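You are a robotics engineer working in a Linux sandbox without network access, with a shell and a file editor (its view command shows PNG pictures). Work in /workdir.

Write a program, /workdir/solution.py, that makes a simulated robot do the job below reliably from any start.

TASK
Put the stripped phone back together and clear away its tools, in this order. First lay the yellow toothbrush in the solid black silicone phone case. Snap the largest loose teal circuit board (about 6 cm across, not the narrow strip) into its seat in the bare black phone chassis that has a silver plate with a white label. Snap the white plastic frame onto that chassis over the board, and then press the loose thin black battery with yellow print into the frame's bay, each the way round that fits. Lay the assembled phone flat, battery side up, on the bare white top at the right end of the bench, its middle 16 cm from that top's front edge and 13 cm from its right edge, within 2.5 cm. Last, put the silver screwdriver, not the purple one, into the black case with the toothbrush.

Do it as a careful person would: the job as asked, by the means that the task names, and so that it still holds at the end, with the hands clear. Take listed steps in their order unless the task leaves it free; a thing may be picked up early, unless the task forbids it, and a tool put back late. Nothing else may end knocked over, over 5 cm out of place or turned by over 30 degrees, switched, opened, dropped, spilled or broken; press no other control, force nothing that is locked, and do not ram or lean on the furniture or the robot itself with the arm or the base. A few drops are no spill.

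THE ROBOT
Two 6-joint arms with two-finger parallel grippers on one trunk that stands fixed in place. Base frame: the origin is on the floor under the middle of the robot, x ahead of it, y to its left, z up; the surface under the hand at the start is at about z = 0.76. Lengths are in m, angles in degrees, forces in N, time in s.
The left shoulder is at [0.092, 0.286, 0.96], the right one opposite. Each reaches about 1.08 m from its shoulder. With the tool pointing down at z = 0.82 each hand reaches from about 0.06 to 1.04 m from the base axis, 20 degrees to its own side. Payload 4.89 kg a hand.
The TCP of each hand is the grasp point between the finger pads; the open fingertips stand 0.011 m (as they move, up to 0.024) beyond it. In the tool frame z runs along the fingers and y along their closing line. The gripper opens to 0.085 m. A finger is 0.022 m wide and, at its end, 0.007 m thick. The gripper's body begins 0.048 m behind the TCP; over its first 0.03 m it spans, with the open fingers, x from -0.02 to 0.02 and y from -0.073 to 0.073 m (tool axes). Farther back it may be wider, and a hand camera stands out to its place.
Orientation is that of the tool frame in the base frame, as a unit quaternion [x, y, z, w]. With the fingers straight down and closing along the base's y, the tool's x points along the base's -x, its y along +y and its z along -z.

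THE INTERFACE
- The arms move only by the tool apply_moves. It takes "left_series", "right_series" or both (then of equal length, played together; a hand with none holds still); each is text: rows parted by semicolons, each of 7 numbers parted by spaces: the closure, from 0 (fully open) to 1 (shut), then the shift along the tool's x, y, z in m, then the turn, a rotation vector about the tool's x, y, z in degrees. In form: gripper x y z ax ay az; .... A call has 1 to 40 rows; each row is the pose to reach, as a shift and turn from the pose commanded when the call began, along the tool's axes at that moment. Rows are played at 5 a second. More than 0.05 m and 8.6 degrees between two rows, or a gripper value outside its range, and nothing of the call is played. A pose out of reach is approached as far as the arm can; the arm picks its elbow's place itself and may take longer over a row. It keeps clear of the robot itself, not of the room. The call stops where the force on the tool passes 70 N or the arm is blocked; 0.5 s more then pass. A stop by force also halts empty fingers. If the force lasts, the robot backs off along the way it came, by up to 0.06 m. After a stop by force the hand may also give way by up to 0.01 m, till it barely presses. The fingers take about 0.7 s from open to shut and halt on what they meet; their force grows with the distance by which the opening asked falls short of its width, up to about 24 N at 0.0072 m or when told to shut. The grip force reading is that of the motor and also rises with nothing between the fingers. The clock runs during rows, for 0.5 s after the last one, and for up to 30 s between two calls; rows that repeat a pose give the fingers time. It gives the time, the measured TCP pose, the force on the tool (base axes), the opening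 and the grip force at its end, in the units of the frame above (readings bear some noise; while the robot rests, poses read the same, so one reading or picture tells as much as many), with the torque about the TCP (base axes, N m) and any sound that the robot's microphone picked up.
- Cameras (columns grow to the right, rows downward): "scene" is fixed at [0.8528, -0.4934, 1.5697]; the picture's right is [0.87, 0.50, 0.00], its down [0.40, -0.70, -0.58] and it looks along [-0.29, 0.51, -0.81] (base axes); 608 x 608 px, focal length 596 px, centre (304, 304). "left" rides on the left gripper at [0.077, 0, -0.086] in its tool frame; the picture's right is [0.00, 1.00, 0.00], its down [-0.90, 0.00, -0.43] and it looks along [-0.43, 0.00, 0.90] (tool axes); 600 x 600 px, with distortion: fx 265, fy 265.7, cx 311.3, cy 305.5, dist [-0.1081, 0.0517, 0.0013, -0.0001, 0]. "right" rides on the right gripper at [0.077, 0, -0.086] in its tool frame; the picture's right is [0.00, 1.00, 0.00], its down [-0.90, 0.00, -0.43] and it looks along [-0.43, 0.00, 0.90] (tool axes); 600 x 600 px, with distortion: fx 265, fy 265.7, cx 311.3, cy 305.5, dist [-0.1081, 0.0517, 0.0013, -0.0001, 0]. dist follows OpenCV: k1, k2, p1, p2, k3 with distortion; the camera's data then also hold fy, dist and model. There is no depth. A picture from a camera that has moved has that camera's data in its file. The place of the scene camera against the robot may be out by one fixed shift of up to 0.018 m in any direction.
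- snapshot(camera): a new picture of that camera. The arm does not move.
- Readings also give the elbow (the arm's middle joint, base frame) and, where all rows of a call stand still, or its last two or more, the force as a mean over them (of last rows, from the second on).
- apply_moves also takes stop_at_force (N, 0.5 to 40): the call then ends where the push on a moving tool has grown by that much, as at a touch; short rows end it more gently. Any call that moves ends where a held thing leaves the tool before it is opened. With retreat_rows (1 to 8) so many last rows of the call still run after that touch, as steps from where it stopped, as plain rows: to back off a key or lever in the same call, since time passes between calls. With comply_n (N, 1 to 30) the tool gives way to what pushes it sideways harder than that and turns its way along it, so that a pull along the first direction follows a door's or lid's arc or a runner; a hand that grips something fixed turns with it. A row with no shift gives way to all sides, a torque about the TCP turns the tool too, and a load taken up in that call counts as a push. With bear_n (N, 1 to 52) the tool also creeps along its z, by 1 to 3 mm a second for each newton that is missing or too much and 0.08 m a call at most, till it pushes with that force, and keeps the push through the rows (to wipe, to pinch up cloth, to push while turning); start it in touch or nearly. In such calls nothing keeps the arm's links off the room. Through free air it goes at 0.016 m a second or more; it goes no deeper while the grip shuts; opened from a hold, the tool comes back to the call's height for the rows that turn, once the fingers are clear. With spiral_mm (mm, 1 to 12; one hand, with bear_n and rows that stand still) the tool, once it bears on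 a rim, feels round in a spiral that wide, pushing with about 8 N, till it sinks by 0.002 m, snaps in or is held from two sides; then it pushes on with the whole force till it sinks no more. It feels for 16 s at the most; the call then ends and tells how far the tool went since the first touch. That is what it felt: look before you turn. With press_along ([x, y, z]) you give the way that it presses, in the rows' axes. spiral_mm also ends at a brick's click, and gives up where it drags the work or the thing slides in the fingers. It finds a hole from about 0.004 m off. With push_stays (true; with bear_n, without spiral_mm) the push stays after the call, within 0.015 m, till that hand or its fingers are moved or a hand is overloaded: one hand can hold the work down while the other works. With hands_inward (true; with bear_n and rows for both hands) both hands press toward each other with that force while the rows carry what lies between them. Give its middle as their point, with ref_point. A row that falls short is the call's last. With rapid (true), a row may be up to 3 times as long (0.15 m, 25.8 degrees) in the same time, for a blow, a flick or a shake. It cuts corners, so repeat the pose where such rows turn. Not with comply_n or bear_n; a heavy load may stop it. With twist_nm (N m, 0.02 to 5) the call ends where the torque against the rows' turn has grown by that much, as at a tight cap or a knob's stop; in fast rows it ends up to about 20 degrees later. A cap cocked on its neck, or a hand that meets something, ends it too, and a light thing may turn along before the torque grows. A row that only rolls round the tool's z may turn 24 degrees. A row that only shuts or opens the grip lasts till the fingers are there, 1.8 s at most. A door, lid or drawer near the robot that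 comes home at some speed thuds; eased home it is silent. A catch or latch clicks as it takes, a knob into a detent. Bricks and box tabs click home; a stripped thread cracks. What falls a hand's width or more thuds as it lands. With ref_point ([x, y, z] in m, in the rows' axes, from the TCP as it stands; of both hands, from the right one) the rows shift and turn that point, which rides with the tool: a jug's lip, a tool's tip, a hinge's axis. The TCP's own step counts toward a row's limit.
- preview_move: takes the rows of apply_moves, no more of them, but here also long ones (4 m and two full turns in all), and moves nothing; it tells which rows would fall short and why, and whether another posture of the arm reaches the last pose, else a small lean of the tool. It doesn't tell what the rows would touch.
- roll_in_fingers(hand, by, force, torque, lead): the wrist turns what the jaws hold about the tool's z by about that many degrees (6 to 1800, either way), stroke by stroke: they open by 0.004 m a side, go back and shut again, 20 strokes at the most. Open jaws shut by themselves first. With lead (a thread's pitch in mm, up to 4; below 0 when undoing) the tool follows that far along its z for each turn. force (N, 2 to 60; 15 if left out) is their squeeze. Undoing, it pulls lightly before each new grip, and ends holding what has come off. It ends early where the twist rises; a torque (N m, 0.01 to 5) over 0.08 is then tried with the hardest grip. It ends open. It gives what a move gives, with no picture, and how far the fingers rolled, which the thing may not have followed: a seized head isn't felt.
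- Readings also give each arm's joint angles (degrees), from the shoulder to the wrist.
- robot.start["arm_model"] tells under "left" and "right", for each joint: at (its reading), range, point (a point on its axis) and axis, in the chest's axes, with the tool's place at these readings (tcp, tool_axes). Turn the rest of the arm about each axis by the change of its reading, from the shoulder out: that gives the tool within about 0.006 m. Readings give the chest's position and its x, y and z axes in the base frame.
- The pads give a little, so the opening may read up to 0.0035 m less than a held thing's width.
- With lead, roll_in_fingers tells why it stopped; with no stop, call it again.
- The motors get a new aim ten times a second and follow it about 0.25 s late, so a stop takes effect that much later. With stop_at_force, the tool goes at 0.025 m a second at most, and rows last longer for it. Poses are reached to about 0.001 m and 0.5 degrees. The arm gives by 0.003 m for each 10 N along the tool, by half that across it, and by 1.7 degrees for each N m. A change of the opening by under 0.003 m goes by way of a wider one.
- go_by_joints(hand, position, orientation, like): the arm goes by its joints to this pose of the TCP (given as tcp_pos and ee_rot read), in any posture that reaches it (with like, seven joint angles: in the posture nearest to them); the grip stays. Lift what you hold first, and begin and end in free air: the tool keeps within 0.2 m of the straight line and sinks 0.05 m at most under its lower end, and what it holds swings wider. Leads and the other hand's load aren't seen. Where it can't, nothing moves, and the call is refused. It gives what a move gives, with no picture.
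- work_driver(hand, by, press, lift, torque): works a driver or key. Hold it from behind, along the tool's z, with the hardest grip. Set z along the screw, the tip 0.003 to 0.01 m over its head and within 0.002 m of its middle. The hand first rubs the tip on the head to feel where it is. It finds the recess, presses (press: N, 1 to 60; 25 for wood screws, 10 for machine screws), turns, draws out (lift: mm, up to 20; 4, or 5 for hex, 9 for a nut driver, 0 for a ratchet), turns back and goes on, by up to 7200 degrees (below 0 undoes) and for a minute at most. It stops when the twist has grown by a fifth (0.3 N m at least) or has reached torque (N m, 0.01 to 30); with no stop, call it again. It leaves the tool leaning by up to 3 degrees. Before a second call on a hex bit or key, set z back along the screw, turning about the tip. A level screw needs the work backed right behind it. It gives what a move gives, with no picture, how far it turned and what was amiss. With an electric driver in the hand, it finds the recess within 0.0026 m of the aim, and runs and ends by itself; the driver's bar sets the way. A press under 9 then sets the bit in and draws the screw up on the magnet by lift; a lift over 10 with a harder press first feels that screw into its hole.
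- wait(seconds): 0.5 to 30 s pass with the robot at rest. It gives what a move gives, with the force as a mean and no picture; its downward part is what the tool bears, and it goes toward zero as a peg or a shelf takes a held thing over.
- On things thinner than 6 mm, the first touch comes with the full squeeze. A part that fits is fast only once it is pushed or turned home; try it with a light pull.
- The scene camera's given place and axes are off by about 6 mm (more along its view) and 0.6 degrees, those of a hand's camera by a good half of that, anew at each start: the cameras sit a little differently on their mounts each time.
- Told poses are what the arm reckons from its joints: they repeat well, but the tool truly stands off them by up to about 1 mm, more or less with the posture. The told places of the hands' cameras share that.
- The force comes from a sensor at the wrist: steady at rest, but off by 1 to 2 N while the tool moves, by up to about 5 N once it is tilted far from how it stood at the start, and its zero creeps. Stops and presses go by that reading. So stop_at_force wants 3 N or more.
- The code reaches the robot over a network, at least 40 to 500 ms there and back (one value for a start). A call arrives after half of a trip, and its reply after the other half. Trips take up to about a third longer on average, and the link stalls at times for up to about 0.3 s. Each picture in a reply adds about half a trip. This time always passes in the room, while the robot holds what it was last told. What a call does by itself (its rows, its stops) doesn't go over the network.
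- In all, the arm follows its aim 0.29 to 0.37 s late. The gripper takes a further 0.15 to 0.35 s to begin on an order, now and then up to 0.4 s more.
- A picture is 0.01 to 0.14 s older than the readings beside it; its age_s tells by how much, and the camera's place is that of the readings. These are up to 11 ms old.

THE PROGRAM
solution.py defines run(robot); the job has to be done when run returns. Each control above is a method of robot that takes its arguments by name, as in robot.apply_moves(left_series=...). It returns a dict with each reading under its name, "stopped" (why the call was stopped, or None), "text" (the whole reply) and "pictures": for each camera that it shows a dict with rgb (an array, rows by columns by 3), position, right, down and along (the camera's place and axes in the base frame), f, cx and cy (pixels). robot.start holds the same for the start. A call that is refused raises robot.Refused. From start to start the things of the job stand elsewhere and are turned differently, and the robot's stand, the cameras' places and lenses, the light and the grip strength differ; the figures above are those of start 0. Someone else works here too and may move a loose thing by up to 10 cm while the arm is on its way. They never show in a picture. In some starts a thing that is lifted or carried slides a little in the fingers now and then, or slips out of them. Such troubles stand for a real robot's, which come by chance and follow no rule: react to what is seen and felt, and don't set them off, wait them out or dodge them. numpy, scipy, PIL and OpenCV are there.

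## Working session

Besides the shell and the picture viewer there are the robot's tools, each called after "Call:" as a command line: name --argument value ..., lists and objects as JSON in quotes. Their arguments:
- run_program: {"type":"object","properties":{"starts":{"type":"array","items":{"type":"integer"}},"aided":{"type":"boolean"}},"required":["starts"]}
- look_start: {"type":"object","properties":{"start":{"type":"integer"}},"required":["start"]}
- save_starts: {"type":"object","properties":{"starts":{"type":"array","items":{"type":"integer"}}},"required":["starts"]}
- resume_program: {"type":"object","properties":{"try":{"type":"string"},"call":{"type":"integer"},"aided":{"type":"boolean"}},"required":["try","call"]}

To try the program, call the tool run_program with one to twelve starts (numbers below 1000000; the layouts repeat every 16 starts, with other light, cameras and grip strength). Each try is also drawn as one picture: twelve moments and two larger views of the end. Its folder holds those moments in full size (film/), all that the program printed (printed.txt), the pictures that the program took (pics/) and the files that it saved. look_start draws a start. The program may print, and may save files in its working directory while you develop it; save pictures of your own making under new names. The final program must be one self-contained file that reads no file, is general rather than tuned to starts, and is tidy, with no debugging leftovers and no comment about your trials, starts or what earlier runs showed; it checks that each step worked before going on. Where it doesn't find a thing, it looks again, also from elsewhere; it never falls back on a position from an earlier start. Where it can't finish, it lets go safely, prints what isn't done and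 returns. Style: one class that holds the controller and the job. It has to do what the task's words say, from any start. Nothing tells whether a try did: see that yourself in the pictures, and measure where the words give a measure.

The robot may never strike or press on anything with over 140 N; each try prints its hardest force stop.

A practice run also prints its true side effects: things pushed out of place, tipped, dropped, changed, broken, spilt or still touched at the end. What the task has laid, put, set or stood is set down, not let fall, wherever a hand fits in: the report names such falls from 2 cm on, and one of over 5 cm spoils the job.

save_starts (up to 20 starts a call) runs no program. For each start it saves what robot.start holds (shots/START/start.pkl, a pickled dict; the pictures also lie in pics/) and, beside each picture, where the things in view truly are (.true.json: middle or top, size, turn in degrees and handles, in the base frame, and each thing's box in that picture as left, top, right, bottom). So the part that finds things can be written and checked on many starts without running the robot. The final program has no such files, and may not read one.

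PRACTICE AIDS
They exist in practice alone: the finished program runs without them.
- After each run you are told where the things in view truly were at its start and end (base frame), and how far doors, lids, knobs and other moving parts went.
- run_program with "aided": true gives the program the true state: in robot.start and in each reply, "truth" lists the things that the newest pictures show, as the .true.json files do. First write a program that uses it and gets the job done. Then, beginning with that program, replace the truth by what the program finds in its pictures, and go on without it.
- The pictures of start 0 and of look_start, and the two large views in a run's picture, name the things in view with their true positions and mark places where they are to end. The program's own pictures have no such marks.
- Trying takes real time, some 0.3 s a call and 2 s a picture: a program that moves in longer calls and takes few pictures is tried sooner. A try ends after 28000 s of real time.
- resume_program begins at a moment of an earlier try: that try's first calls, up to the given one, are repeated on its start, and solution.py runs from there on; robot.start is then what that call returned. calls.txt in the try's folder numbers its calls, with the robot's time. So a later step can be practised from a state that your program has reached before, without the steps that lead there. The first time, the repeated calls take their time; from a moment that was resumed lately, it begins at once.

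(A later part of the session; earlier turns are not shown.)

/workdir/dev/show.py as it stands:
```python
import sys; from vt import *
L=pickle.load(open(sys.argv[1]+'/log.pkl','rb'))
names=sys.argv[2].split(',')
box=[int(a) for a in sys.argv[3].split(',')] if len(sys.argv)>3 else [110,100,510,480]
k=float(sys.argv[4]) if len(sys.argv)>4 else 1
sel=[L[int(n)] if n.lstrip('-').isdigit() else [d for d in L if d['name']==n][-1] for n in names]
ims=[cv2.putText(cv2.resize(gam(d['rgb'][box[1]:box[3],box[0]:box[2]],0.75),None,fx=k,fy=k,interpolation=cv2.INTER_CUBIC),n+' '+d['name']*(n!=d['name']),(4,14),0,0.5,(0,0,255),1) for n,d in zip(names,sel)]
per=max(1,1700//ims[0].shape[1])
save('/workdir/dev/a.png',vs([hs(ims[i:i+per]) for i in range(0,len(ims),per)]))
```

```bash
cd /workdir && cat src/1_head.py src/2_init.py src/4_motion.py
```

```text
"""Reassemble the stripped phone and clear its tools away into the silicone case.

Every thing is described by the edges that a camera sees on it.  The hand cameras are
calibrated on the tablecloth, the things are found by these edges, and each part is lined up
with its seat in pictures that show both.  Heights are felt by touch.
"""
import math
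from collections import namedtuple
from types import SimpleNamespace

import cv2
import numpy as np
from scipy import fft
from scipy.optimize import least_squares
from scipy.spatial.transform import Rotation

MM = 0.001
TABLE = 0.76
OPEN = 0.085
DOWN = np.diag([-1.0, 1.0, -1.0, 1.0])
SHOULDERS = {"left": np.array([0.06, 0.42]), "right": np.array([0.06, -0.42])}
PARKING = {"left": (0.45, 0.45), "right": (0.42, -0.5)}
REACH = 0.91

# Heights of the TCP: over all that lies flat, for a look around, and over all that stands.
LOW, MIDDLE, HIGH = TABLE + 0.052, TABLE + 0.15, TABLE + 0.25

# Places on the bench, measured from the white top's front and right edges: for the phone (asked for within 0.025
# of (0.16, 0.13)), for passing a thing to the other hand, and for each hand's look around.
GOAL = (0.152, 0.133)
HAND_OVER = (0.075, 0.2)
STATIONS = {"right": ((0.04, 0.42), (0.26, 0.31)), "left": ((0.09, 0.59), (0.28, 0.59), (0.28, 0.42), (0.09, 0.42))}

# How the inside of an outline differs from its outside, as weights of log red, green and blue.
BRIGHT = (0.33, 0.34, 0.33)
DARK = (-0.33, -0.34, -0.33)
WHITE = (0.0, 0.2, 0.8)
CLEAR = (0.0, -0.2, -0.8)
BLACK = (-0.7, -0.3, 0.0)
TEAL = (-1.0, 0.5, 0.5)
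YELLOW = (0.5, 0.5, -1.0)
ORANGE = (1.0, -1.0, 0.0)
PURPLE = (0.5, -1.0, 0.5)
STEEL = (-1.0, 0.0, 1.0)
LIME = (-0.6, 1.6, -1.0)

# Outlines in mm, in each thing's own axes (y along it, z up from its underside):
# (kind, numbers, height of the upper edge, height of the lower edge, contrast).
# A box is (left, bottom, right, top, corner radius); a ring is a polygon and a line an open one,
# both with the inside to their left; a rod is a list of (y, radius).
FLANK = np.array(((0.8, -61), (1.1, -36), (3.1, -25), (3.7, -24), (3.7, -5), (4.1, -3), (4.1, 52), (5.3, 53),
                  (5.3, 58), (3.0, 61), (0.0, 61)))
SHAPES = {
    "plate": [
        ("box", (-27.8, -49.9, 22.9, 6.9, 1.5), 3.0, 3.0, BRIGHT),
        ("box", (-16.4, -26.0, 14.7, -0.9, 2.0), 3.0, 3.0, BRIGHT),
        ("box", (-25.4, 0.1, -21.6, 3.9, 1.9), 3.0, 3.0, DARK),
        ("box", (16.3, -47.3, 20.0, -43.6, 1.8), 3.0, 3.0, DARK),
        ("box", (-25.2, -32.2, -23.7, -12.8, 0.6), 3.0, 3.0, DARK),
        ("box", (18.8, -26.1, 20.3, -6.8, 0.6), 3.0, 3.0, DARK),
    ],
    "tray": [
        ("box", (-32.0, -66.0, 32.0, 66.0, 8.0), 4.6, 0.3, BLACK),
    ],
    "board seat": [
        ("ring", ((1.7, 15.3), (5.7, 15.3), (5.7, 9.3), (9.1, 9.3), (9.2, 21.1), (11.2, 21.1), (11.2, 9.3),
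                  (13.9, 9.3), (13.9, 21.1), (15.2, 21.1), (15.2, 10.4), (18.7, 10.4), (18.7, 8.8),
                  (26.3, 8.8), (26.3, 24.9), (3.7, 24.9), (1.7, 20.6)), 3.2, 3.2, BRIGHT),
        ("box", (-12.9, 21.0, -4.1, 30.3, 2.0), 3.2, 3.2, BRIGHT),
        ("box", (-5.2, 43.1, 3.2, 49.2, 1.5), 3.0, 3.0, BRIGHT),
        ("box", (-22.6, 42.8, -18.4, 54.2, 1.5), 3.0, 3.0, BRIGHT),
    ],
    "board": [
        ("ring", ((-27.0, -13.6), (-13.0, -27.7), (-9.8, -27.7), (-9.5, -20.2), (-6.4, -20.2), (-6.4, -9.7),
                  (2.6, -9.5), (2.6, -2.5), (23.5, -2.5), (24.5, -15.0), (28.2, -15.0), (28.2, 14.1),
                  (19.1, 26.6), (-19.6, 26.6), (-28.2, 15.0)), 1.1, 0.2, TEAL),
        ("box", (-27.0, -6.4, 2.3, 19.1, 2.0), 2.2, 2.2, BRIGHT),
        ("box", (-22.9, -2.1, -1.7, 14.7, 0.5), 2.3, 2.3, DARK),
        ("box", (3.3, -0.9, 26.5, 18.8, 2.0), 2.2, 2.2, BRIGHT),
        ("box", (4.6, 0.6, 25.0, 17.1, 1.0), 2.3, 2.3, DARK),
    ],
    "frame": [
        ("box", (-34.1, -68.2, 34.1, 68.2, 9.5), 6.2, 0.9, WHITE),
        ("box", (-28.0, -50.4, 24.0, 7.6, 0.3), 6.4, 5.1, CLEAR),
        ("box", (-4.9, 10.3, 15.0, 24.2, 0.3), 6.3, 5.0, CLEAR),
        ("box", (-27.9, 33.8, -17.2, 46.5, 0.3), 6.5, 5.3, CLEAR),
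        ("box", (-5.7, 41.7, 5.6, 52.8, 3.5), 7.5, 7.5, CLEAR),
    ],
    "cell": [
        ("box", (-24.2, -27.2, 24.2, 27.2, 1.0), 4.7, 0.3, BLACK),
    ],
    "print": [
        ("box", (-12.4, -1.2, 12.0, 8.9, 0.2), 4.6, 4.6, YELLOW),
        ("box", (-24.2, -24.1, 24.2, -18.0, 0.2), 4.6, 4.6, YELLOW),
    ],
    "case": [
        ("box", (-41.0, -82.4, 41.0, 82.4, 11.0), 12.0, 3.0, DARK),
        ("box", (2.9, 53.7, 19.2, 70.1, 8.0), 2.7, 2.7, BRIGHT),
        ("box", (-10.3, 63.8, 2.2, 68.9, 2.5), 2.7, 2.7, BRIGHT),
        ("box", (23.4, 49.2, 28.7, 54.7, 2.6), 2.7, 2.7, BRIGHT),
    ],
    "handle": [
        ("rod", ((-90, 1.5), (-84, 4.2), (-72, 5.4), (-52, 5.9), (-12, 5.4), (8, 4.9), (18, 3.9)), 6.5, 6.5, YELLOW),
        ("line", ((4.0, 18.3), (-4.0, 18.3)), 12.0, 12.0, ORANGE),
    ],
    "head": [
        ("rod", ((18, 3.9), (28, 3.3), (43, 2.9), (53, 3.9), (62, 6.1), (72, 7.1), (80, 6.5), (86, 4.4), (89, 1.5)),
         12.0, 12.0, YELLOW),
    ],
    "handle on edge": [
        ("rod", ((-90, 1.2), (-84, 2.9), (-60, 3.8), (-10, 3.8), (18, 3.4), (36, 2.7)), 6.0, 6.0, YELLOW),
        ("line", ((3.0, 18.3), (-3.0, 18.3)), 8.0, 8.0, ORANGE),
    ],
    "corner": [
        ("line", ((0, 200), (0, 0), (200, 0)), 0.0, -20.0, BRIGHT),
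    ],
}

# The screwdriver's two flanks, against the cloth, the white top or the black case.
for ground, contrast in (("cloth", STEEL), ("white", DARK), ("black", BRIGHT)):
    SHAPES["left on " + ground] = [("line", FLANK[::-1] * (-1, 1), 4.8, 4.8, contrast)]
    SHAPES["right on " + ground] = [("line", FLANK, 4.8, 4.8, contrast)]
GROUNDS = (("cloth", "cloth"), ("white", "white"), ("black", "black"), ("cloth", "black"), ("black", "cloth"))

# Where the pieces sit in the chassis once they are snapped in, in mm.
SEATS = {"board": (0.3, 36.2, 3.3), "frame": (0.1, -0.6, 1.7), "battery": (-2.2, -22.2, 3.0)}

# How a thing is recognised: the ways it may look (each a list of shapes), how far its edges may stray (mm),
# the share of them that must be found, the hand that usually serves it, and that hand's place for a close
# look (m beyond the thing's middle, height).
Thing = namedtuple("Thing", "looks tolerance least hand beyond height")
THINGS = {
    "toothbrush": Thing([["handle", "head"], ["handle"], ["handle on edge"]], 1.0, 0.45, "right", 0.04, TABLE + 0.085),
    "case": Thing([["case"]], 0.7, 0.5, "right", 0.04, TABLE + 0.085),
    "screwdriver": Thing([["left on " + left, "right on " + right] for left, right in GROUNDS], 0.6, 0.4, "right",
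                         0.045, TABLE + 0.06),
    "board": Thing([["board"]], 0.45, 0.5, "left", 0.055, LOW),
    "frame": Thing([["frame"]], 0.45, 0.6, "left", 0.055, LOW),
    "battery": Thing([["cell", "print"]], 0.45, 0.5, "left", 0.055, LOW),
    "chassis": Thing([["tray", "plate", "board seat"]], 0.45, 0.55, "left", 0.055, LOW),
    "chassis with board": Thing([["tray", "plate", "board: board"]], 0.45, 0.55, "left", 0.055, LOW),
    "chassis with frame": Thing([["plate", "frame: frame"]], 0.45, 0.55, "left", 0.055, LOW),
    "phone": Thing([["frame: frame", "battery: print"]], 0.6, 0.5, "left", 0.015, TABLE + 0.075),
}

# Colours that the slim things must show along their axis: (from y, to y, weights, least, most).
PAINT = {
    "toothbrush": [(-6, 13, YELLOW, 0.6, 3.0), (-6, 13, ORANGE, 0.2, 0.7), (24, 66, LIME, 0.12, 1.0)],
    "screwdriver": [(2, 50, STEEL, -0.35, 0.25), (2, 50, PURPLE, -0.15, 0.2), (2, 50, BRIGHT, -1.15, -0.19)],
}

# How a thing is held, in mm: its size, the spot between the fingers, the hand's heading against the thing's
# (degrees), the opening before, the opening asked (which sets the squeeze), the opening that then reads, the
# fingertips' height over its underside, and how high it is carried: low, but so that an end still clears the
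# bench if it tips in the fingers.
Grip = namedtuple("Grip", "size spot turn before asked held clearance lift")
GRIPS = {
    "toothbrush": Grip((15, 180, 15), (0, 13), 90, 28, 0, 9.0, 1.0, 45),
    "screwdriver": Grip((11, 122, 11), (0, 5), 90, 20, 0, 8.4, 1.0, 45),
    "board": Grip((58, 57, 3), (0, 4), 90, 62, 55, 56.7, 0.0, 20),
    "frame": Grip((70, 138, 8), (0, 0), 90, 78, 64, 69.1, 3.0, 32),
    "battery": Grip((50, 56, 5), (0, 0), 90, 56, 45, 49.1, 3.0, 22),
    "phone": Grip((70, 138, 10), (0, -3), 90, 82, 60, 69.0, 4.0, 40),
}

# Grips by the ends, for a part whose sides the fingers cannot get at; on the frame, one goes in its window.
END_GRIPS = {
    "board": GRIPS["board"]._replace(spot=(-4, -0.5), turn=0, before=61, asked=52.5, held=54.3),
    "frame": GRIPS["frame"]._replace(spot=(-2, 38), turn=0, before=70, asked=56, held=60.6),
    "battery": GRIPS["battery"]._replace(turn=0, before=62, asked=51, held=55.0),
}

TOOLS = ("toothbrush", "screwdriver")

# The case's rim: its distances from the middle of the case, and a height just over it.
RIM = np.array((39, 80.4, 13.5)) * MM

# The solid parts of the frame, around the window through which the chassis is seen (left, bottom, right, top).
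FRAME_BARS = ((-35, -69, 35, -50), (-35, 7, 35, 69), (-35, -69, -28, 69), (24, -69, 35, 69))

# The assembly: what each part goes onto, what that makes, how high it is lined up over the table (mm), and
# spots on its top to press it home (mm, in its own axes).
Mount = namedtuple("Mount", "base result hover spots")
MOUNTS = {
    "board": Mount("chassis", "chassis with board", 9.5, ((-4, 4, 2.3), (14, 9, 2.3), (-16, 4, 2.3))),
    "frame": Mount("chassis with board", "chassis with frame", 9.5, ((-14, 20, 6.4), (0, -59, 6.4), (18, 40, 6.4))),
    "battery": Mount("chassis with frame", "phone", 12.5, ((0, 0, 5), (0, 12, 5), (0, -12, 5))),
}


class PhoneJob:
    """The controller of both hands and the job that they do."""

    def __init__(self, robot):
        self.robot, self.now = robot, robot.start
        self.aim = {hand: self.tool(hand) for hand in SHOULDERS}
        self.closure = dict.fromkeys(SHOULDERS, 0.0)
        self.correction = {hand: np.zeros(7) for hand in SHOULDERS}
        self.models = {name: [self.edge_model(look, thing.tolerance) for look in thing.looks]
                       for name, thing in THINGS.items()}
        self.hand = "left"
        self.calibrated = set()
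        self.cloth = self.corner = None
        self.surveys = {}
        self.known = {}
        self.homes = {}
        self.load = None
        self.free_half = -1
        self.snaps = 0

    # ---------------------------------------------------------------- moving and feeling

    def tool(self, hand=None):
        """The measured pose of a hand's TCP."""
        hand = hand or self.hand
        pose = np.eye(4)
        pose[:3, :3] = Rotation.from_quat(self.now[hand + "_ee_rot"]).as_matrix()
        pose[:3, 3] = self.now[hand + "_tcp_pos"]
        return pose

    def heading(self):
        """The yaw of the hand: 0 when it closes along the base's y with its camera toward the robot."""
        return self.yaw(self.aim[self.hand] @ DOWN)

    def opening(self):
        return self.now[self.hand + "_grip_width"]

    def tip_height(self):
        """How high the fingertips are over the table."""
        return self.tool()[2, 3] - self.finger_length(self.opening()) - TABLE

    @staticmethod
    def stretch(hand, place):
        """How far a place is from a hand's shoulder, seen from above."""
        return np.linalg.norm(np.asarray(place)[:2] - SHOULDERS[hand])

    def listen(self, reply):
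        """Count the snaps that a reply tells of."""
        self.snaps += any(line.startswith("heard") and "snap" in line for line in reply["text"].splitlines())
        return reply

    def play(self, shifts, turns=None, **options):
        """Play rows of shifts and turns, given in base axes from the commanded pose, and keep track of that pose."""
        hand, aim = self.hand, self.aim[self.hand]
        turns = np.zeros_like(shifts) if turns is None else turns
        rows = np.c_[np.full(len(shifts), self.closure[hand]), shifts @ aim[:3, :3], turns @ aim[:3, :3]]
        series = "; ".join(" ".join(f"{value:.5f}" for value in row) for row in rows)
        self.now = self.listen(self.robot.apply_moves(**{hand + "_series": series}, **options))
        aim = self.nudged(aim, np.r_[shifts[-1], np.radians(turns[-1])])
        gap = self.difference(aim, self.tool())
        astray = np.linalg.norm(gap[:3]) > 1.6 * MM or np.linalg.norm(gap[3:]) > 0.02
        pressing = self.now[hand + "_ft_force"][2] > 2.5 and gap[2] > MM
        if self.now["stopped"] or not pressing:
            aim = self.nudged(aim, gap if self.now["stopped"] or astray else gap / 4)
        self.aim[hand] = aim
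        return self.now["stopped"]

    def move(self, position, heading, pace=0.028, lean=(0, 0, 0), **options):
        """Go to a position along a straight line, pointing down, starting and ending gently; tells why it stopped."""
        for _ in range(6):
            start = self.aim[self.hand]
            shift, swing = np.asarray(position) - start[:3, 3], heading - self.heading()
            share = min(1.0, 140.0 / max(abs(swing), 1e-6), 36 * pace / max(np.linalg.norm(shift), 1e-6))
            end = self.nudged(self.pose(0, 0, 0, heading - swing * (1 - share)) @ DOWN, np.r_[0, 0, 0, lean])
            turn = np.degrees(self.difference(start, end)[3:])
            count = max(2, math.ceil(share * np.linalg.norm(shift) / pace), math.ceil(np.linalg.norm(turn) / 5.2))
            ease = (1 - np.cos(np.pi * np.minimum(np.arange(1, count + 2) / count, 1)))[:, None] / 2
            stopped = self.play(ease * share * shift, ease * turn, **options)
            if stopped or share == 1.0:
                return stopped
        return None

    def travel(self, place, height, heading=0.0):
        """Take the empty hand as near to a place as it reaches at this height, leaving the table straight up."""
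        if self.tool()[2, 3] < LOW - 5 * MM:
            self.rise(LOW - self.tool()[2, 3])
        shoulder = SHOULDERS[self.hand]
        offset = np.asarray(place)[:2] - shoulder
        reach = REACH - 0.8 * (height - TABLE) ** 2
        self.move(np.r_[shoulder + offset * min(1.0, reach / np.linalg.norm(offset)), height], heading)

    def set_opening(self, width):
        closure = float(np.clip(1 - width / OPEN, 0, 1))
        if closure != self.closure[self.hand]:
            self.closure[self.hand] = closure
            self.play(np.zeros((2, 3)))

    def rise(self, height, pace=0.008):
        """Move straight up (or down) by this much; tells why it stopped."""
        count = max(2, math.ceil(abs(height) / pace))
        return self.play(np.outer(np.minimum(np.arange(1, count + 2) / count, 1), (0, 0, height)))

    def touch_down(self, depth, force=3.0):
        """Sink slowly until something pushes back; tells why it stopped."""
        count = min(40, math.ceil(depth / (0.6 * MM)))
        return self.play(np.outer(np.arange(1, count + 1) / count, (0, 0, -depth)), stop_at_force=force)

    def park(self):
        """Take the hand up and out of the way."""
        if self.tool()[2, 3] < HIGH - 0.02:
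            self.travel(self.tool()[:2, 3], HIGH, self.heading())
        self.travel(PARKING[self.hand], HIGH)

    def use(self, hand):
        """Make this the working hand: the other one makes room, and a new one gets its camera calibrated."""
        if self.hand != hand:
            self.park()
            self.hand = hand
        if hand not in self.calibrated:
            self.calibrate()

    def look(self):
        """A new view from the hand's camera."""
        picture = self.listen(self.robot.snapshot(camera=self.hand))["pictures"][self.hand]
        return self.make_view(picture, self.tool(), self.opening(), self.correction[self.hand])

    def look_from(self, place, height, heading=0.0):
        self.travel(place, height, heading)
        self.set_opening(OPEN)
        return self.look()
```

```bash
cd /workdir && cat src/3_vision.py; cat dev/x_moved.py; cat dev/logger.py
```

```text
    # ---------------------------------------------------------------- geometry

    @staticmethod
    def pose(x, y, z, yaw):
        """A level pose as a 4 x 4 matrix; yaw in degrees."""
        matrix = np.eye(4)
        matrix[:3, :3] = Rotation.from_euler("z", yaw, degrees=True).as_matrix()
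        matrix[:3, 3] = x, y, z
        return matrix

    @staticmethod
    def yaw(pose):
        return math.degrees(math.atan2(pose[1, 0] - pose[0, 1], pose[0, 0] + pose[1, 1]))

    @staticmethod
    def tilt(pose):
        return math.degrees(math.acos(min(1.0, pose[2, 2])))

    @staticmethod
    def wrap(angle):
        return (angle + 180.0) % 360.0 - 180.0

    @staticmethod
    def fold(angle):
        """The same line's direction within a quarter turn of straight ahead."""
        return (angle + 90.0) % 180.0 - 90.0

    @staticmethod
    def direction(angle):
        return np.array([math.cos(math.radians(angle)), math.sin(math.radians(angle))])

    @staticmethod
    def apart(first, second):
        """The level distance between two poses."""
        return float(np.linalg.norm(first[:2, 3] - second[:2, 3]))

    def level(self, pose, z=TABLE):
        return self.pose(pose[0, 3], pose[1, 3], z, self.yaw(pose))

    @staticmethod
    def apply(pose, points):
        return np.asarray(points, float) @ pose[:3, :3].T + pose[:3, 3]

    @staticmethod
    def nudged(pose, change):
        """The pose shifted by change[:3] and turned about its own origin by change[3:], in base axes."""
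        result = pose.copy()
        result[:3, :3] = Rotation.from_rotvec(change[3:6]).as_matrix() @ pose[:3, :3]
        result[:3, 3] += change[:3]
        return result

    @staticmethod
    def difference(start, end):
        """The change that nudges one pose into another."""
        return np.r_[end[:3, 3] - start[:3, 3], Rotation.from_matrix(end[:3, :3] @ start[:3, :3].T).as_rotvec()]

    @staticmethod
    def corners(kind, numbers):
        """The corners of an outline, in m."""
        if kind == "box":
            left, bottom, right, top, r = numbers
            centres = ((right - r, top - r), (left + r, top - r), (left + r, bottom + r), (right - r, bottom + r))
            numbers = [(x + r * math.cos(a), y + r * math.sin(a)) for k, (x, y) in enumerate(centres)
                       for a in np.linspace(k * math.pi / 2, (k + 1) * math.pi / 2, 7)]
        elif kind == "rod":
            numbers = [(r, y) for y, r in numbers] + [(-r, y) for y, r in numbers[::-1]]
        return np.array(list(numbers) + ([] if kind == "line" else [numbers[0]]), float) * MM

    def edge_model(self, pieces, tolerance=0.45, spacing=1.2 * MM):
        """Points along the outlines of a thing's pieces, with their outward normals, heights and contrasts."""
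        rows = []
        for piece in pieces:
            seat, _, shape = piece.rpartition(": ")
            x, y, z = np.array(SEATS[seat] if seat else (0, 0, 0)) * MM
            for kind, numbers, upper, lower, contrast in SHAPES[shape]:
                corners = self.corners(kind, numbers) + (x, y)
                sides = np.diff(corners, axis=0)
                lengths = np.linalg.norm(sides, axis=1)
                ends = np.cumsum(lengths)
                for s in np.arange(spacing / 2, ends[-1], spacing):
                    k = np.searchsorted(ends, s)
                    along = sides[k] / lengths[k]
                    point = corners[k + 1] - along * (ends[k] - s)
                    rows.append([*point, z + upper * MM, z + lower * MM, along[1], -along[0], ends[-1], *contrast])
        rows = np.array(rows)
        return SimpleNamespace(xy=rows[:, :2], upper=rows[:, 2], lower=rows[:, 3], worth=rows[:, 6] ** -0.5,
                               normal=np.c_[rows[:, 4:6], np.zeros(len(rows))], contrast=rows[:, 7:],
                               hole=np.all(rows[:, 7:] == CLEAR, axis=1), tolerance=tolerance * MM)

    # ---------------------------------------------------------------- pictures

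    @staticmethod
    def finger_length(width):
        """How far the fingertips stand beyond the TCP at this opening; they swing on a linkage."""
        return math.sqrt(0.0575 ** 2 - (width / 2 - 0.0055) ** 2) - 0.0333

    def make_view(self, picture, tool, width, correction):
        """A picture with its corrected camera and a mask of what the gripper leaves free."""
        rgb = cv2.GaussianBlur(np.asarray(picture["rgb"], np.float32), (0, 0), 0.6)
        view = SimpleNamespace(told=picture, rgb=rgb)
        self.correct(view, correction)
        view.free = np.zeros(rgb.shape[:2], np.uint8)
        view.free[4:-4, 4:-4] = 1
        tip, half = self.finger_length(width), width / 2
        self.mask_box(view, tool, (-0.03, 0.022), (-0.04, 0.04), (-0.06, -0.045))
        for xs, ys, zs in (((-0.013, 0.013), (half - 0.001, half + 0.01), (-0.03, tip + MM)),
                           ((-0.02, 0.018), (half + 0.002, half + 0.03), (-0.05, tip - 0.03)),
                           ((-0.02, 0.02), (min(half, 0.028), 0.075), (-0.06, tip - 0.045))):
            self.mask_box(view, tool, xs, ys, zs)
            self.mask_box(view, tool, xs, np.negative(ys), zs)
        view.free[int(0.84 * len(rgb)):] = 0
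        return view

    @staticmethod
    def correct(view, correction):
        """Set the view's camera from the told one and a correction (shift, turn, focal scale)."""
        told = view.told
        axes = Rotation.from_matrix(np.column_stack([told["right"], told["down"], told["along"]]))
        view.position = np.asarray(told["position"]) + axes.apply(correction[:3])
        view.axes = (axes * Rotation.from_rotvec(correction[3:6])).as_matrix()
        view.focal = np.array([told["f"], told.get("fy", told["f"])]) * (1 + correction[6])
        view.centre = np.array([told["cx"], told["cy"]])
        view.dist = np.asarray(told.get("dist", np.zeros(5)), float)

    def mask_box(self, view, pose, xs, ys, zs):
        """Mark what a box hides in the view."""
        grid = np.stack(np.meshgrid(*(np.linspace(*span, 3) for span in (xs, ys, zs))), -1).reshape(-1, 3)
        pixels = self.project(view, self.apply(pose, grid))
        cv2.fillConvexPoly(view.free, cv2.convexHull(np.round(pixels).astype(np.int32)), 0)

    @staticmethod
    def project(view, points):
        local = (points - view.position) @ view.axes
        depth = np.maximum(local[..., 2], 1e-3)
        x, y = np.clip(local[..., 0] / depth, -2, 2), np.clip(local[..., 1] / depth, -2, 2)
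        k1, k2, p1, p2, k3 = view.dist
        r2 = x * x + y * y
        radial = 1 + r2 * (k1 + r2 * (k2 + r2 * k3))
        bent = np.stack([x * radial + 2 * p1 * x * y + p2 * (r2 + 2 * x * x),
                         y * radial + p1 * (r2 + 2 * y * y) + 2 * p2 * x * y], -1)
        return bent * view.focal + view.centre

    @staticmethod
    def on_table(view, pixels):
        """Where the rays through these pixels meet the table."""
        matrix = np.array([[view.focal[0], 0, view.centre[0]], [0, view.focal[1], view.centre[1]], [0, 0, 1]])
        flat = cv2.undistortPointsIter(np.asarray(pixels, float).reshape(-1, 1, 2), matrix, view.dist, None, None,
                                       (cv2.TERM_CRITERIA_COUNT, 12, 0)).reshape(-1, 2)
        rays = np.c_[flat, np.ones(len(flat))] @ view.axes.T
        return view.position + rays * ((TABLE - view.position[2]) / rays[:, 2:])

    @staticmethod
    def sample(image, pixels, smooth=True):
        return cv2.remap(image, pixels.astype(np.float32), None, cv2.INTER_LINEAR if smooth else cv2.INTER_NEAREST)

    def top_view(self, view, centre, count, pitch, z):
        """The plane at height z as seen from above: log colours, where they are valid, and each cell's place."""
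        steps = (np.arange(count) - count // 2) * pitch
        x, y = np.meshgrid(centre[0] + steps, centre[1] + steps)
        places = np.stack([x, y, np.full_like(x, z)], -1)
        pixels = self.project(view, places)
        blur = 0.4 * pitch * view.focal[0] / (view.position[2] - z)
        rgb = cv2.GaussianBlur(view.rgb, (0, 0), blur) if blur > 0.6 else view.rgb
        valid = cv2.erode(self.sample(view.free, pixels, False), np.ones((5, 5), np.uint8)) > 0
        return np.log(self.sample(rgb, pixels) + 12.0), valid, places

    # ---------------------------------------------------------------- finding things by their edges

    def fit(self, view, model, guess, slack=3 * MM, lift=0.3 * MM, lean=0.2):
        """Fit a model's pose to the edges near a guess.

        slack is how far off the guess may be; lift (m) and lean (degrees) say how freely height and tilt may
        change.  The result has the pose, the share of the edges in sight (seen) and the share of those that were
        found (score).
        """
        prior = 1 / np.array([0.05, 0.05, lift, math.radians(lean), math.radians(lean), 1.0])
        steps = np.diag([1e-5] * 3 + [1e-4] * 3)
        scale = view.focal[0] / np.linalg.norm(guess[:3, 3] - view.position)
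        widest, finest = max(slack * scale, 2.5), max(2 * model.tolerance * scale, 2.0)
        change = np.zeros(6)
        for reach in np.maximum([widest, widest, widest / 2, widest / 3, 0, 0], finest):
            edges = self.edges_near(view, model, self.nudged(guess, change), reach)
            use = edges.found
            poses = [self.nudged(guess, change + step) for step in steps]
            moved = [self.project(view, self.apply(pose, edges.points[use])) - edges.pixels[use] for pose in poses]
            slopes = np.sum(np.array(moved) * edges.across[use], 2).T / np.diag(steps)
            offsets, step = edges.offset[use], np.zeros(6)
            for _ in range(6):
                weight = edges.weight[use] / (1 + ((offsets - slopes @ step) / (0.25 * reach)) ** 2) / reach ** 2
                step = np.linalg.solve(slopes.T @ (slopes * weight[:, None]) + np.diag(prior ** 2),
                                       slopes.T @ (weight * offsets) - prior ** 2 * change)
            change += step
        pose = self.nudged(guess, change)
        edges = self.edges_near(view, model, pose, finest + 0.5)
        hits = edges.found & edges.aligned & (np.abs(edges.offset) < finest / 2)
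        score = model.worth[hits].sum() / max(model.worth[edges.visible].sum(), 0.2 * model.worth.sum())
        return SimpleNamespace(pose=pose, seen=edges.visible.mean(), score=score, view=view, model=model)

    def edges_near(self, view, model, pose, reach):
        """For each model point, the strongest fitting edge within reach pixels across its outline."""
        eye = (view.position - pose[:3, 3]) @ pose[:3, :3]
        facing = np.sum((eye[:2] - model.xy) * model.normal[:, :2], 1) > 0
        points = np.c_[model.xy, np.where(facing != model.hole, model.lower, model.upper)]
        pixels = self.project(view, self.apply(pose, points))
        along = self.project(view, self.apply(pose, points + 1e-4 * np.cross([0, 0, 1], model.normal))) - pixels
        along /= np.linalg.norm(along, axis=1, keepdims=True) + 1e-12
        across = np.c_[-along[:, 1], along[:, 0]]
        offsets = np.arange(-math.ceil(2 * reach) - 3, math.ceil(2 * reach) + 4) / 2
        line = pixels[:, None] + offsets[:, None] * across[:, None]
        visible = self.sample(view.free, line[:, len(offsets) // 2 - 4:len(offsets) // 2 + 5], False).all(1)
        colours = np.array([self.sample(view.rgb, line + k * along[:, None]) for k in (-1, 0, 1)]) + 12.0
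        colours = np.log(colours) if reach > 4 else colours / colours.mean((0, 2), keepdims=True)
        before, middle, after = np.einsum("snkc,nc->snk", colours, model.contrast)
        profile = (before + middle + after) / 3
        drop = profile[:, :-4] - profile[:, 4:]
        inner, left, right = drop[:, 1:-1], drop[:, :-2], drop[:, 2:]
        peaks = (inner >= left) & (inner > right) & (inner > 0.04)
        merit = peaks * np.sqrt(np.maximum(inner, 0)) * np.exp(-0.5 * (offsets[3:-3] / reach) ** 2)
        rows, best = np.arange(len(points)), merit.argmax(1)
        a, b, c = left[rows, best], inner[rows, best], right[rows, best]
        offset = offsets[3:-3][best] + 0.25 * (a - c) / np.minimum(a - 2 * b + c, -1e-6)
        aligned = np.abs(after - before)[rows, best + 3] < 0.55 * b
        return SimpleNamespace(points=points, pixels=pixels, across=across, offset=offset, aligned=aligned,
                               visible=visible, found=visible & peaks.any(1),
                               weight=np.clip(b / 0.25, 0, 1) * np.where(aligned, 1.0, 0.2))

    def proposals(self, view, model, count=6):
        """Likely poses of a model that lies on the table, from how well the edge directions agree."""
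        size, centre = 256, self.on_table(view, [view.centre - (0, 20)])[0]
        pitch = float(np.clip((view.position[2] - TABLE) / 130, 1.3 * MM, 2.4 * MM))
        log, valid, places = self.top_view(view, centre, size, pitch, TABLE + np.median(model.upper))
        channels = []
        for contrast in np.unique(model.contrast, axis=0):
            plane = cv2.GaussianBlur(log @ contrast.astype(np.float32), (0, 0), 0.8)
            slope = (cv2.Sobel(plane, -1, 1, 0) + 1j * cv2.Sobel(plane, -1, 0, 1)) / 8
            field = -slope / np.sqrt(np.abs(slope) ** 2 + 0.03 ** 2) * valid
            channels.append((np.all(model.contrast == contrast, axis=1), fft.fft2(field.astype(np.complex64))))
        points = (model.xy[:, 0] + 1j * model.xy[:, 1]) / pitch
        normals = model.normal[:, 0] + 1j * model.normal[:, 1]
        turns = int(np.clip(2 * math.pi * np.abs(points).max() / 1.5, 60, 180))
        best, best_yaw = np.full((size, size), -1.0), np.zeros((size, size))
        for angle in np.arange(turns) * 2 * math.pi / turns:
            turned = points * np.exp(1j * angle)
            rows, columns = np.round(turned.imag).astype(int) % size, np.round(turned.real).astype(int) % size
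            total = 0
            for members, spectrum in channels:
                template = np.zeros((size, size), np.complex64)
                np.add.at(template, (rows[members], columns[members]), normals[members] * np.exp(1j * angle))
                total = total + spectrum * np.conj(fft.fft2(template))
            agreement = fft.ifft2(total).real / len(points)
            best_yaw[agreement > best] = math.degrees(angle)
            best = np.maximum(best, agreement)
        found = []
        for _ in range(count):
            row, column = np.unravel_index(best.argmax(), best.shape)
            found.append(self.pose(*places[row, column, :2], TABLE, self.wrap(best_yaw[row, column])))
            best[max(row - 4, 0):row + 5, max(column - 4, 0):column + 5] = -1
        return found

    # ---------------------------------------------------------------- calibration

    def common_points(self, first, second):
        """Pixels of the same spots of the tablecloth in two views."""
        centre = np.mean([self.on_table(view, [view.centre - (0, 60)])[0] for view in (first, second)], 0)
        pitch, images, masks = 0.6 * MM, [], []
        for view in (first, second):
            log, valid, places = self.top_view(view, centre, 500, pitch, TABLE)
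            detail = cv2.GaussianBlur(log.mean(2), (0, 0), 0.6) - cv2.GaussianBlur(log.mean(2), (0, 0), 6)
            detail /= np.sqrt(cv2.GaussianBlur(detail ** 2, (0, 0), 10) + 1e-3)
            images.append(np.clip(128 + 50 * detail * valid, 0, 255).astype(np.uint8))
            masks.append(valid & (log[..., 0] - log[..., 2] > 0.12))
        shared = cv2.erode(cv2.morphologyEx((masks[0] & masks[1]).astype(np.uint8), cv2.MORPH_CLOSE, np.ones((7, 7))),
                           np.ones((17, 17)))
        start = cv2.goodFeaturesToTrack(images[0], 300, 0.03, 10, mask=shared, blockSize=9)
        if start is None:
            return np.zeros((0, 2)), np.zeros((0, 2))
        flow = dict(winSize=(21, 21), maxLevel=2)
        there, followed, error = cv2.calcOpticalFlowPyrLK(images[0], images[1], start, None, **flow)
        back = cv2.calcOpticalFlowPyrLK(images[1], images[0], there, None, **flow)[0]
        good = (followed[:, 0] > 0) & (error[:, 0] < 22) & (np.linalg.norm(back - start, axis=2)[:, 0] < 0.3)
        return tuple(self.project(view, places[0, 0] + np.pad(cells[good, 0] * pitch, ((0, 0), (0, 1))))
                     for view, cells in ((first, start), (second, there)))

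    def solve_camera(self, views):
        """The camera correction that makes the views agree on the cloth, and the misfit that is left."""
        spread = np.array([5 * MM] * 3 + [math.radians(0.6)] * 3 + [0.002])
        pairs = [(a, b) for k, a in enumerate(views) for b in views[k + 1:]]
        scaled = np.zeros(7)

        def misfit(values):
            for view in views:
                self.correct(view, values * spread)
            gaps = [(self.on_table(a, pa) - self.on_table(b, pb))[:, :2].ravel() / MM for a, b, pa, pb in spots]
            return np.concatenate(gaps + [0.1 * values] * 20)

        for tolerance in (0.6, 0.2):
            spots = [(a, b, *self.common_points(a, b)) for a, b in pairs]
            spots = [spot for spot in spots if len(spot[2]) >= 8]
            scaled = least_squares(misfit, scaled, loss="cauchy", f_scale=tolerance).x
            error = np.median(np.abs(misfit(scaled))) * MM
        return scaled * spread, error if sum(len(spot[2]) for spot in spots) >= 200 else math.inf



def main(job):
    """Things are really shifted with the robot; the job is then given their old places."""
    rng = np.random.default_rng(int(job.robot.start['pictures']['left']['rgb'].sum()) % 100000 + 7)
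    job.get_bearings(); job.survey('right', 0)
    old = {}
    GRIPS['chassis'] = Grip((64, 132, 6), (0, -10), 90, 76, 57, 63.5, 1.0, 25)
    def shift(name, dx, dy):
        for _ in range(3):
            f = job.locate(name); old.setdefault(name, f.pose.copy()); o = old[name]
            to = job.pose(o[0, 3] + dx, o[1, 3] + dy, TABLE, job.yaw(o) + rng.uniform(-20, 20))
            if job.pick(name, job.level(f.pose), GRIPS[name], to) and job.escort(to) is not None:
                job.set_down(); print('DROP shifted', name, np.round(to[:2, 3], 3)); return
    case = job.locate('case'); old['case'] = case.pose.copy()
    shift('screwdriver', *[(-0.045, -0.085), (-0.095, 0.0), (-0.075, -0.06)][rng.integers(3)])
    for _ in range(rng.integers(2, 5)):
        job.slide_case(case, job.pose(*job.apply(case.pose, (0.06, 0, 0)), 0)); case = job.locate('case')
    job.use('left'); job.survey('left', 0)
    shift('frame', -0.09, rng.uniform(0, 0.04))
    shift('battery', -0.09, rng.uniform(0, 0.03))
    shift('board', -0.02, -0.06)
    shift('chassis', -0.095, 0.0)
    job.known, job.homes = {}, {}
    late = {name for name in old if rng.random() < 0.6}
    print('DROP late', late)
    real = job.locate
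    def locate(name, hand=None):
        f = real(name, hand)
        if name in late:
            late.discard(name); f.pose = job.known[name] = old[name]; print('DROP stale', name)
        return f
    job.locate = locate
    job.get_bearings = lambda: None
    job.do()


import functools, pickle, traceback
_print = print
print = functools.partial(print, file=open("dev.txt", "w"), flush=True)
KEYS = ('toothbrush', 'silver screwdriver', 'black silicone case', 'phone chassis', 'main circuit board', 'white phone frame', 'phone battery')
class X(PhoneJob):
    log = []
    def desc(self, f): return 'None' if f is None else '%7.2f %7.2f %5.2f yaw %7.2f tilt %.1f seen %.2f score %.2f' % (*(f.pose[:2, 3] * 1000), (f.pose[2, 3] - TABLE) * 1000, self.yaw(f.pose), self.tilt(f.pose), f.seen, f.score)
    def play(self, shifts, turns=None, **o):
        h = self.hand
        a = self.nudged(self.aim[h], np.r_[shifts[-1], np.radians(turns[-1]) if turns is not None else np.zeros(3)])
        r = super().play(shifts, turns, **o); X.calls += 1
        n = self.now; g = self.difference(a, self.tool())
        extra = [l for l in n['text'].split('\n') if not any(l.startswith(k) for k in ('time', 'left_', 'right_', 'chest', 'left joints', 'right joints', 'truth'))]
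        print('   c%d %.0f' % (X.calls, n['time']), h[0], '%.1f %.1f tip %.1f' % (*(self.tool()[:2, 3] * 1000), self.tip_height() * 1000), 'yaw %.1f' % self.heading(), 'gap %.1f %.1f %.1f %.1f' % (*(g[:3] * 1000), np.degrees(g[5])), 'w %.1f' % (self.opening() * 1000), 'Fz', n[h + '_ft_force'][2], 'g', n[h + '_finger_force'], *(o.values()), *[e[:11] + e[-60:] if e.startswith("stopped") and 'force on the tool changed' not in e else 'TOUCH' if e.startswith('stopped') else e[:200] for e in extra])
        return r
    calls = 0
    def listen(self, reply):
        self.reply = reply
        for th in reply.get("truth") or []: self.T[th['name'] + ('(top)' if 'top' in th else '')] = th
        return super().listen(reply)
    T = {}; seen = {}
    def look(self):
        v = super().look(); X.calls += 1
        d = dict(v.told); t = self.tool()
        stack = [f.name for f in traceback.extract_stack()[:-1]]
        d.update(tcp=t[:3, 3], quat=Rotation.from_matrix(t[:3, :3]).as_quat(), w=self.opening(), name=[s for s in stack if s not in ('look_from', '<listcomp>')][-1], truth=self.reply.get('truth'), x=self.correction[self.hand], hand=self.hand,
                 load=self.load and (self.load.name, self.load.hold.copy()), known={k: p.copy() for k, p in self.known.items()})
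        print('  P%d c%d %s' % (len(self.log), X.calls, d['name'])); self.log.append(d)
        for th in d['truth'] or []:
            if th['name'] in KEYS and 'centre' in th:
                old = self.seen.get(th['name']); self.seen[th['name']] = th
                if old and (np.abs(np.subtract(old['centre'], th['centre'])).max() > 0.003 or abs(old['tilt'] - th['tilt']) > 2):
                    print('TRUE', th['name'], old['centre'], old['yaw'], '->', th['centre'], th['yaw'], 'tilt', th['tilt'], 'HELD' if self.load else '')
        return v
    def solve_camera(self, views):
        r = super().solve_camera(views); print('calib', self.hand, np.round(r[0][:3] * 1000, 2), np.round(np.degrees(r[0][3:6]), 2), round(r[0][6], 4), round(r[1] * 1000, 3)); return r
    def find_corner(self, v):
        f = super().find_corner(v); print('corner', self.desc(f)); return f
    def sightings(self, name, views, near=None, looks=None):
        r = super().sightings(name, views, near, looks); print(' sight', name, ' | '.join(self.desc(f) for f in r[:3])); return r
    def locate(self, name, hand=None):
        f = super().locate(name, hand); print('LOCATED', name, self.desc(f)); return f
    def follow(self, name, fit, view):
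        f = super().follow(name, fit, view); print(' follow', name, self.desc(f)); return f
    def brush_ends(self, view):
        r = super().brush_ends(view); print(' ends', r.round(2)); return r
    def pick(self, name, pose, grip, end=None):
        print('TRY', name, 'ends' if grip.turn == 0 else 'sides')
        r = super().pick(name, pose, grip, end); print('PICK', name, r); return r
    def check_load(self, stopped):
        name, h0 = self.load.name, self.load.hold.copy()
        r = super().check_load(stopped)
        if r is not None:
            h = DOWN @ self.load.hold
            print(' HOLD', name, np.round(h[:3, 3] * 1000, 1), 'yaw %.1f tilt %.1f' % (self.yaw(h), self.tilt(h)), 'moved', np.round((h - DOWN @ h0)[:3, 3] * 1000, 1))
        return r
    def fit(self, view, model, guess, **k):
        f = super().fit(view, model, guess, **k)
        if traceback.extract_stack()[-2].name == 'check_load' or traceback.extract_stack()[-3].name == 'check_load': print('     load fit', self.desc(f))
        return f
def main(job): job.do()
def run(robot):
    job = X(robot)
    try: main(job)
    except BaseException: print(traceback.format_exc()); raise
    finally:
        pickle.dump(job.log, open('log.pkl', 'wb'))
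        for k in ('toothbrush', 'silver screwdriver', 'black silicone case', 'phone chassis', 'main circuit board', 'white phone frame', 'phone battery'):
            if k in job.T: print('truth', k, *[job.T[k].get(q) for q in ('centre', 'yaw', 'tilt', 'foot_top_z')])
        _print(''.join(l for l in open('dev.txt') if l.startswith(('Stopped', 'The '))))
```

```bash
cd /workdir && grep -n -A40 "P77 " runs/020_start10/dev.txt | grep -v "^[0-9]*-   c" | cut -c1-260 | head -50; python3 dev/show.py runs/020_start10 78,79,80,81,82,83
```

```text
503:  P77 c284 inspect
504- sight chassis with board  684.89   99.08 -0.55 yaw  -82.03 tilt 0.2 seen 1.00 score 0.83
505-LOCATED chassis with board  684.89   99.08 -0.55 yaw  -82.03 tilt 0.2 seen 1.00 score 0.83
506- sight frame  700.11  188.39 -0.09 yaw  -89.93 tilt 0.1 seen 1.00 score 0.94
508-  P78 c286 inspect
509- sight frame 
511-  P79 c288 leads
512- sight frame 
514-  P80 c290 survey
516-  P81 c292 survey
518-  P82 c294 survey
520-  P83 c296 survey
521- sight frame  943.72  -97.47 11.93 yaw  -11.15 tilt 10.1 seen 0.89 score 0.89
525-  P84 c300 inspect
526- sight frame  942.97  -97.22 12.20 yaw  -11.29 tilt 10.1 seen 0.92 score 0.82
527-LOCATED frame  942.97  -97.22 12.20 yaw  -11.29 tilt 10.1 seen 0.92 score 0.82
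528-DROP stale frame
529-TRY frame sides
538-PICK frame False
543-  P85 c313 inspect
```

View /workdir/dev/a.png

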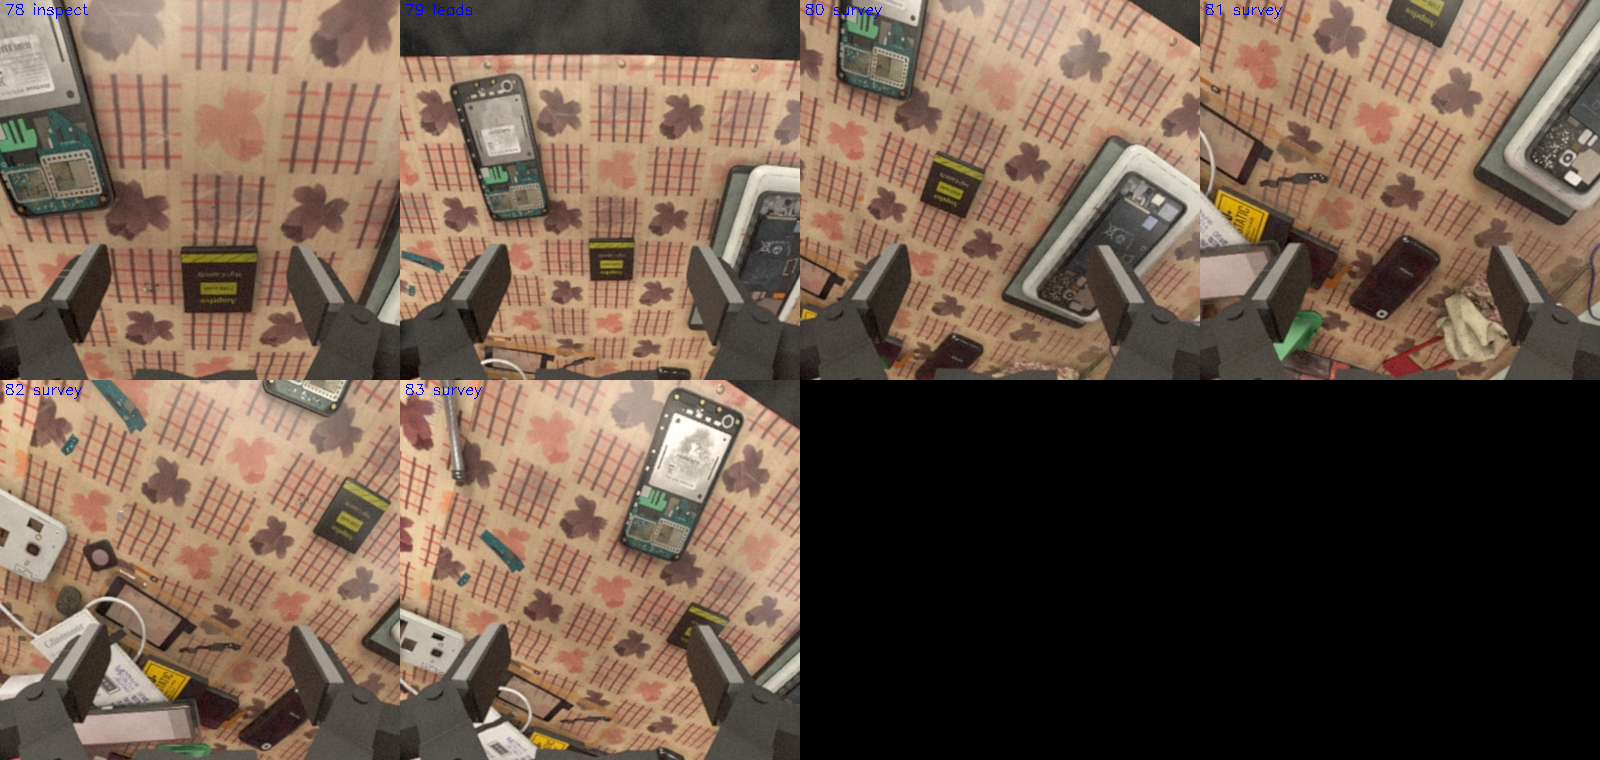

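```bash
cd /workdir && grep -n "frame\|DROP" runs/020_start10/dev.txt | grep -v "^[0-9]*-   c" | cut -c1-220 | head -50; tail -12 runs/020_start10/dev.txt | cut -c1-200; ls runs/020_start10; cat runs/020_start10/printed.txt | cut -c1-300
```

```text
83:DROP shifted screwdriver [ 0.706 -0.091]
155: sight frame  700.11  188.39 -0.09 yaw  -89.93 tilt 0.1 seen 1.00 score 0.94
158: sight frame  700.50  188.90 -0.90 yaw  -89.97 tilt 0.1 seen 1.00 score 0.95
159:LOCATED frame  700.50  188.90 -0.90 yaw  -89.97 tilt 0.1 seen 1.00 score 0.95
160:TRY frame sides
169:TRUE white phone frame [0.7, 0.19, 0.764] -90.0 -> [0.7, 0.189, 0.795] -90.0 tilt 0 HELD
172: HOLD frame [ -0.7  -0.8 -17.7] yaw -90.1 tilt 0.4 moved [-0.6 -0.7 -0.8]
173:PICK frame True
176:TRUE white phone frame [0.7, 0.189, 0.795] -90.0 -> [0.61, 0.196, 0.796] -81.0 tilt 0 HELD
179: HOLD frame [ -0.7  -0.5 -17.4] yaw -90.2 tilt 0.4 moved [-0.   0.2  0.3]
185:DROP shifted frame [0.61  0.196]
209:TRUE white phone frame [0.61, 0.196, 0.796] -81.0 -> [0.61, 0.197, 0.769] -82.0 tilt 9 HELD
216:DROP shifted battery [0.8   0.201]
246:DROP shifted board [ 0.721 -0.03 ]
277:DROP shifted chassis [0.684 0.103]
278:DROP late {'screwdriver', 'chassis', 'battery', 'case', 'board', 'frame'}
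292:DROP stale case
310:TRUE white phone frame [0.61, 0.197, 0.769] -82.0 -> [0.606, 0.188, 0.792] -65.0 tilt 63 HELD
317:TRUE white phone frame [0.606, 0.188, 0.792] -65.0 -> [0.627, 0.17, 0.793] -43.0 tilt 55 HELD
323:TRUE white phone frame [0.627, 0.17, 0.793] -43.0 -> [0.651, 0.149, 0.795] -39.0 tilt 40 HELD
329:TRUE white phone frame [0.651, 0.149, 0.795] -39.0 -> [0.68, 0.125, 0.796] -38.0 tilt 39 HELD
335:TRUE white phone frame [0.68, 0.125, 0.796] -38.0 -> [0.71, 0.102, 0.796] -37.0 tilt 36 HELD
341:TRUE white phone frame [0.71, 0.102, 0.796] -37.0 -> [0.734, 0.081, 0.795] -29.0 tilt 26 HELD
348:TRUE white phone frame [0.734, 0.081, 0.795] -29.0 -> [0.756, 0.058, 0.796] -19.0 tilt 26 HELD
354:TRUE white phone frame [0.756, 0.058, 0.796] -19.0 -> [0.786, 0.033, 0.794] -19.0 tilt 26 HELD
360:TRUE white phone frame [0.786, 0.033, 0.794] -19.0 -> [0.816, 0.01, 0.794] -20.0 tilt 26 HELD
366:TRUE white phone frame [0.816, 0.01, 0.794] -20.0 -> [0.844, -0.013, 0.794] -20.0 tilt 26 HELD
372:TRUE white phone frame [0.844, -0.013, 0.794] -20.0 -> [0.871, -0.037, 0.795] -18.0 tilt 26 HELD
378:TRUE white phone frame [0.871, -0.037, 0.795] -18.0 -> [0.893, -0.061, 0.797] -11.0 tilt 27 HELD
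386:TRUE white phone frame [0.893, -0.061, 0.797] -11.0 -> [0.919, -0.083, 0.796] -9.0 tilt 26 HELD
403:TRUE white phone frame [0.919, -0.083, 0.796] -9.0 -> [0.944, -0.096, 0.776] -11.0 tilt 10 
422:DROP stale chassis
431:DROP stale board
506: sight frame  700.11  188.39 -0.09 yaw  -89.93 tilt 0.1 seen 1.00 score 0.94
509: sight frame 
512: sight frame 
521: sight frame  943.72  -97.47 11.93 yaw  -11.15 tilt 10.1 seen 0.89 score 0.89
526: sight frame  942.97  -97.22 12.20 yaw  -11.29 tilt 10.1 seen 0.92 score 0.82
527:LOCATED frame  942.97  -97.22 12.20 yaw  -11.29 tilt 10.1 seen 0.92 score 0.82
528:DROP stale frame
529:TRY frame sides
538:PICK frame False
544: sight frame 
547: sight frame 
556: sight frame  943.96  -97.51 12.00 yaw  -11.17 tilt 10.1 seen 0.89 score 0.89
562: sight frame  942.65  -97.15 12.36 yaw  -11.38 tilt 10.1 seen 0.93 score 0.85
563:LOCATED frame  942.65  -97.15 12.36 yaw  -11.38 tilt 10.1 seen 0.93 score 0.85
564:TRY frame sides
569:PICK frame False
574: sight frame  942.27  -96.70 12.67 yaw  -11.43 tilt 10.2 seen 0.90 score 0.81
PICK frame False
Stopped, because the frame did not snap in. Not done: snap the frame onto the chassis; press the battery into its bay; lay the phone on the white top; put the screwdriver in the case; see that all has
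   c428 893 r 906.2 -68.6 tip 35.5 yaw -15.1 gap -0.1 0.1 -0.5 -0.0 w 70.3 Fz 0.3 g 0.1
   c429 896 r 854.4 -89.5 tip 234.3 yaw -15.1 gap 0.1 0.8 0.3 -0.1 w 70.3 Fz -1.0 g 0.1
   c430 901 r 419.1 -498.7 tip 234.3 yaw -0.3 gap -0.9 1.3 0.3 -0.3 w 70.3 Fz -0.1 g 0.1
truth toothbrush [0.91, -0.159, 0.777] -119.0 5 [0.762, 0.793]
truth silver screwdriver [0.701, -0.094, 0.765] -71.0 89 [0.758, 0.771]
truth black silicone case [0.898, -0.178, 0.767] 143.0 2 [0.76, 0.775]
truth phone chassis [0.684, 0.1, 0.763] -82.0 0 [0.76, 0.766]
truth main circuit board [0.72, 0.105, 0.765] -82.0 0 [0.763, 0.766]
truth white phone frame [0.93, -0.092, 0.776] -15.0 10 [0.76, 0.792]
truth phone battery [0.801, 0.202, 0.762] -89.0 0 [0.76, 0.765]
calls.txt
dev.txt
film
film.png
log.pkl
pics
printed.txt
solution.py
The board was lost.
The frame was lost.
The frame was lost.
The frame was lost.
Stopped, because the frame did not snap in. Not done: snap the frame onto the chassis; press the battery into its bay; lay the phone on the white top; put the screwdriver in the case; see that all has stayed in place
```

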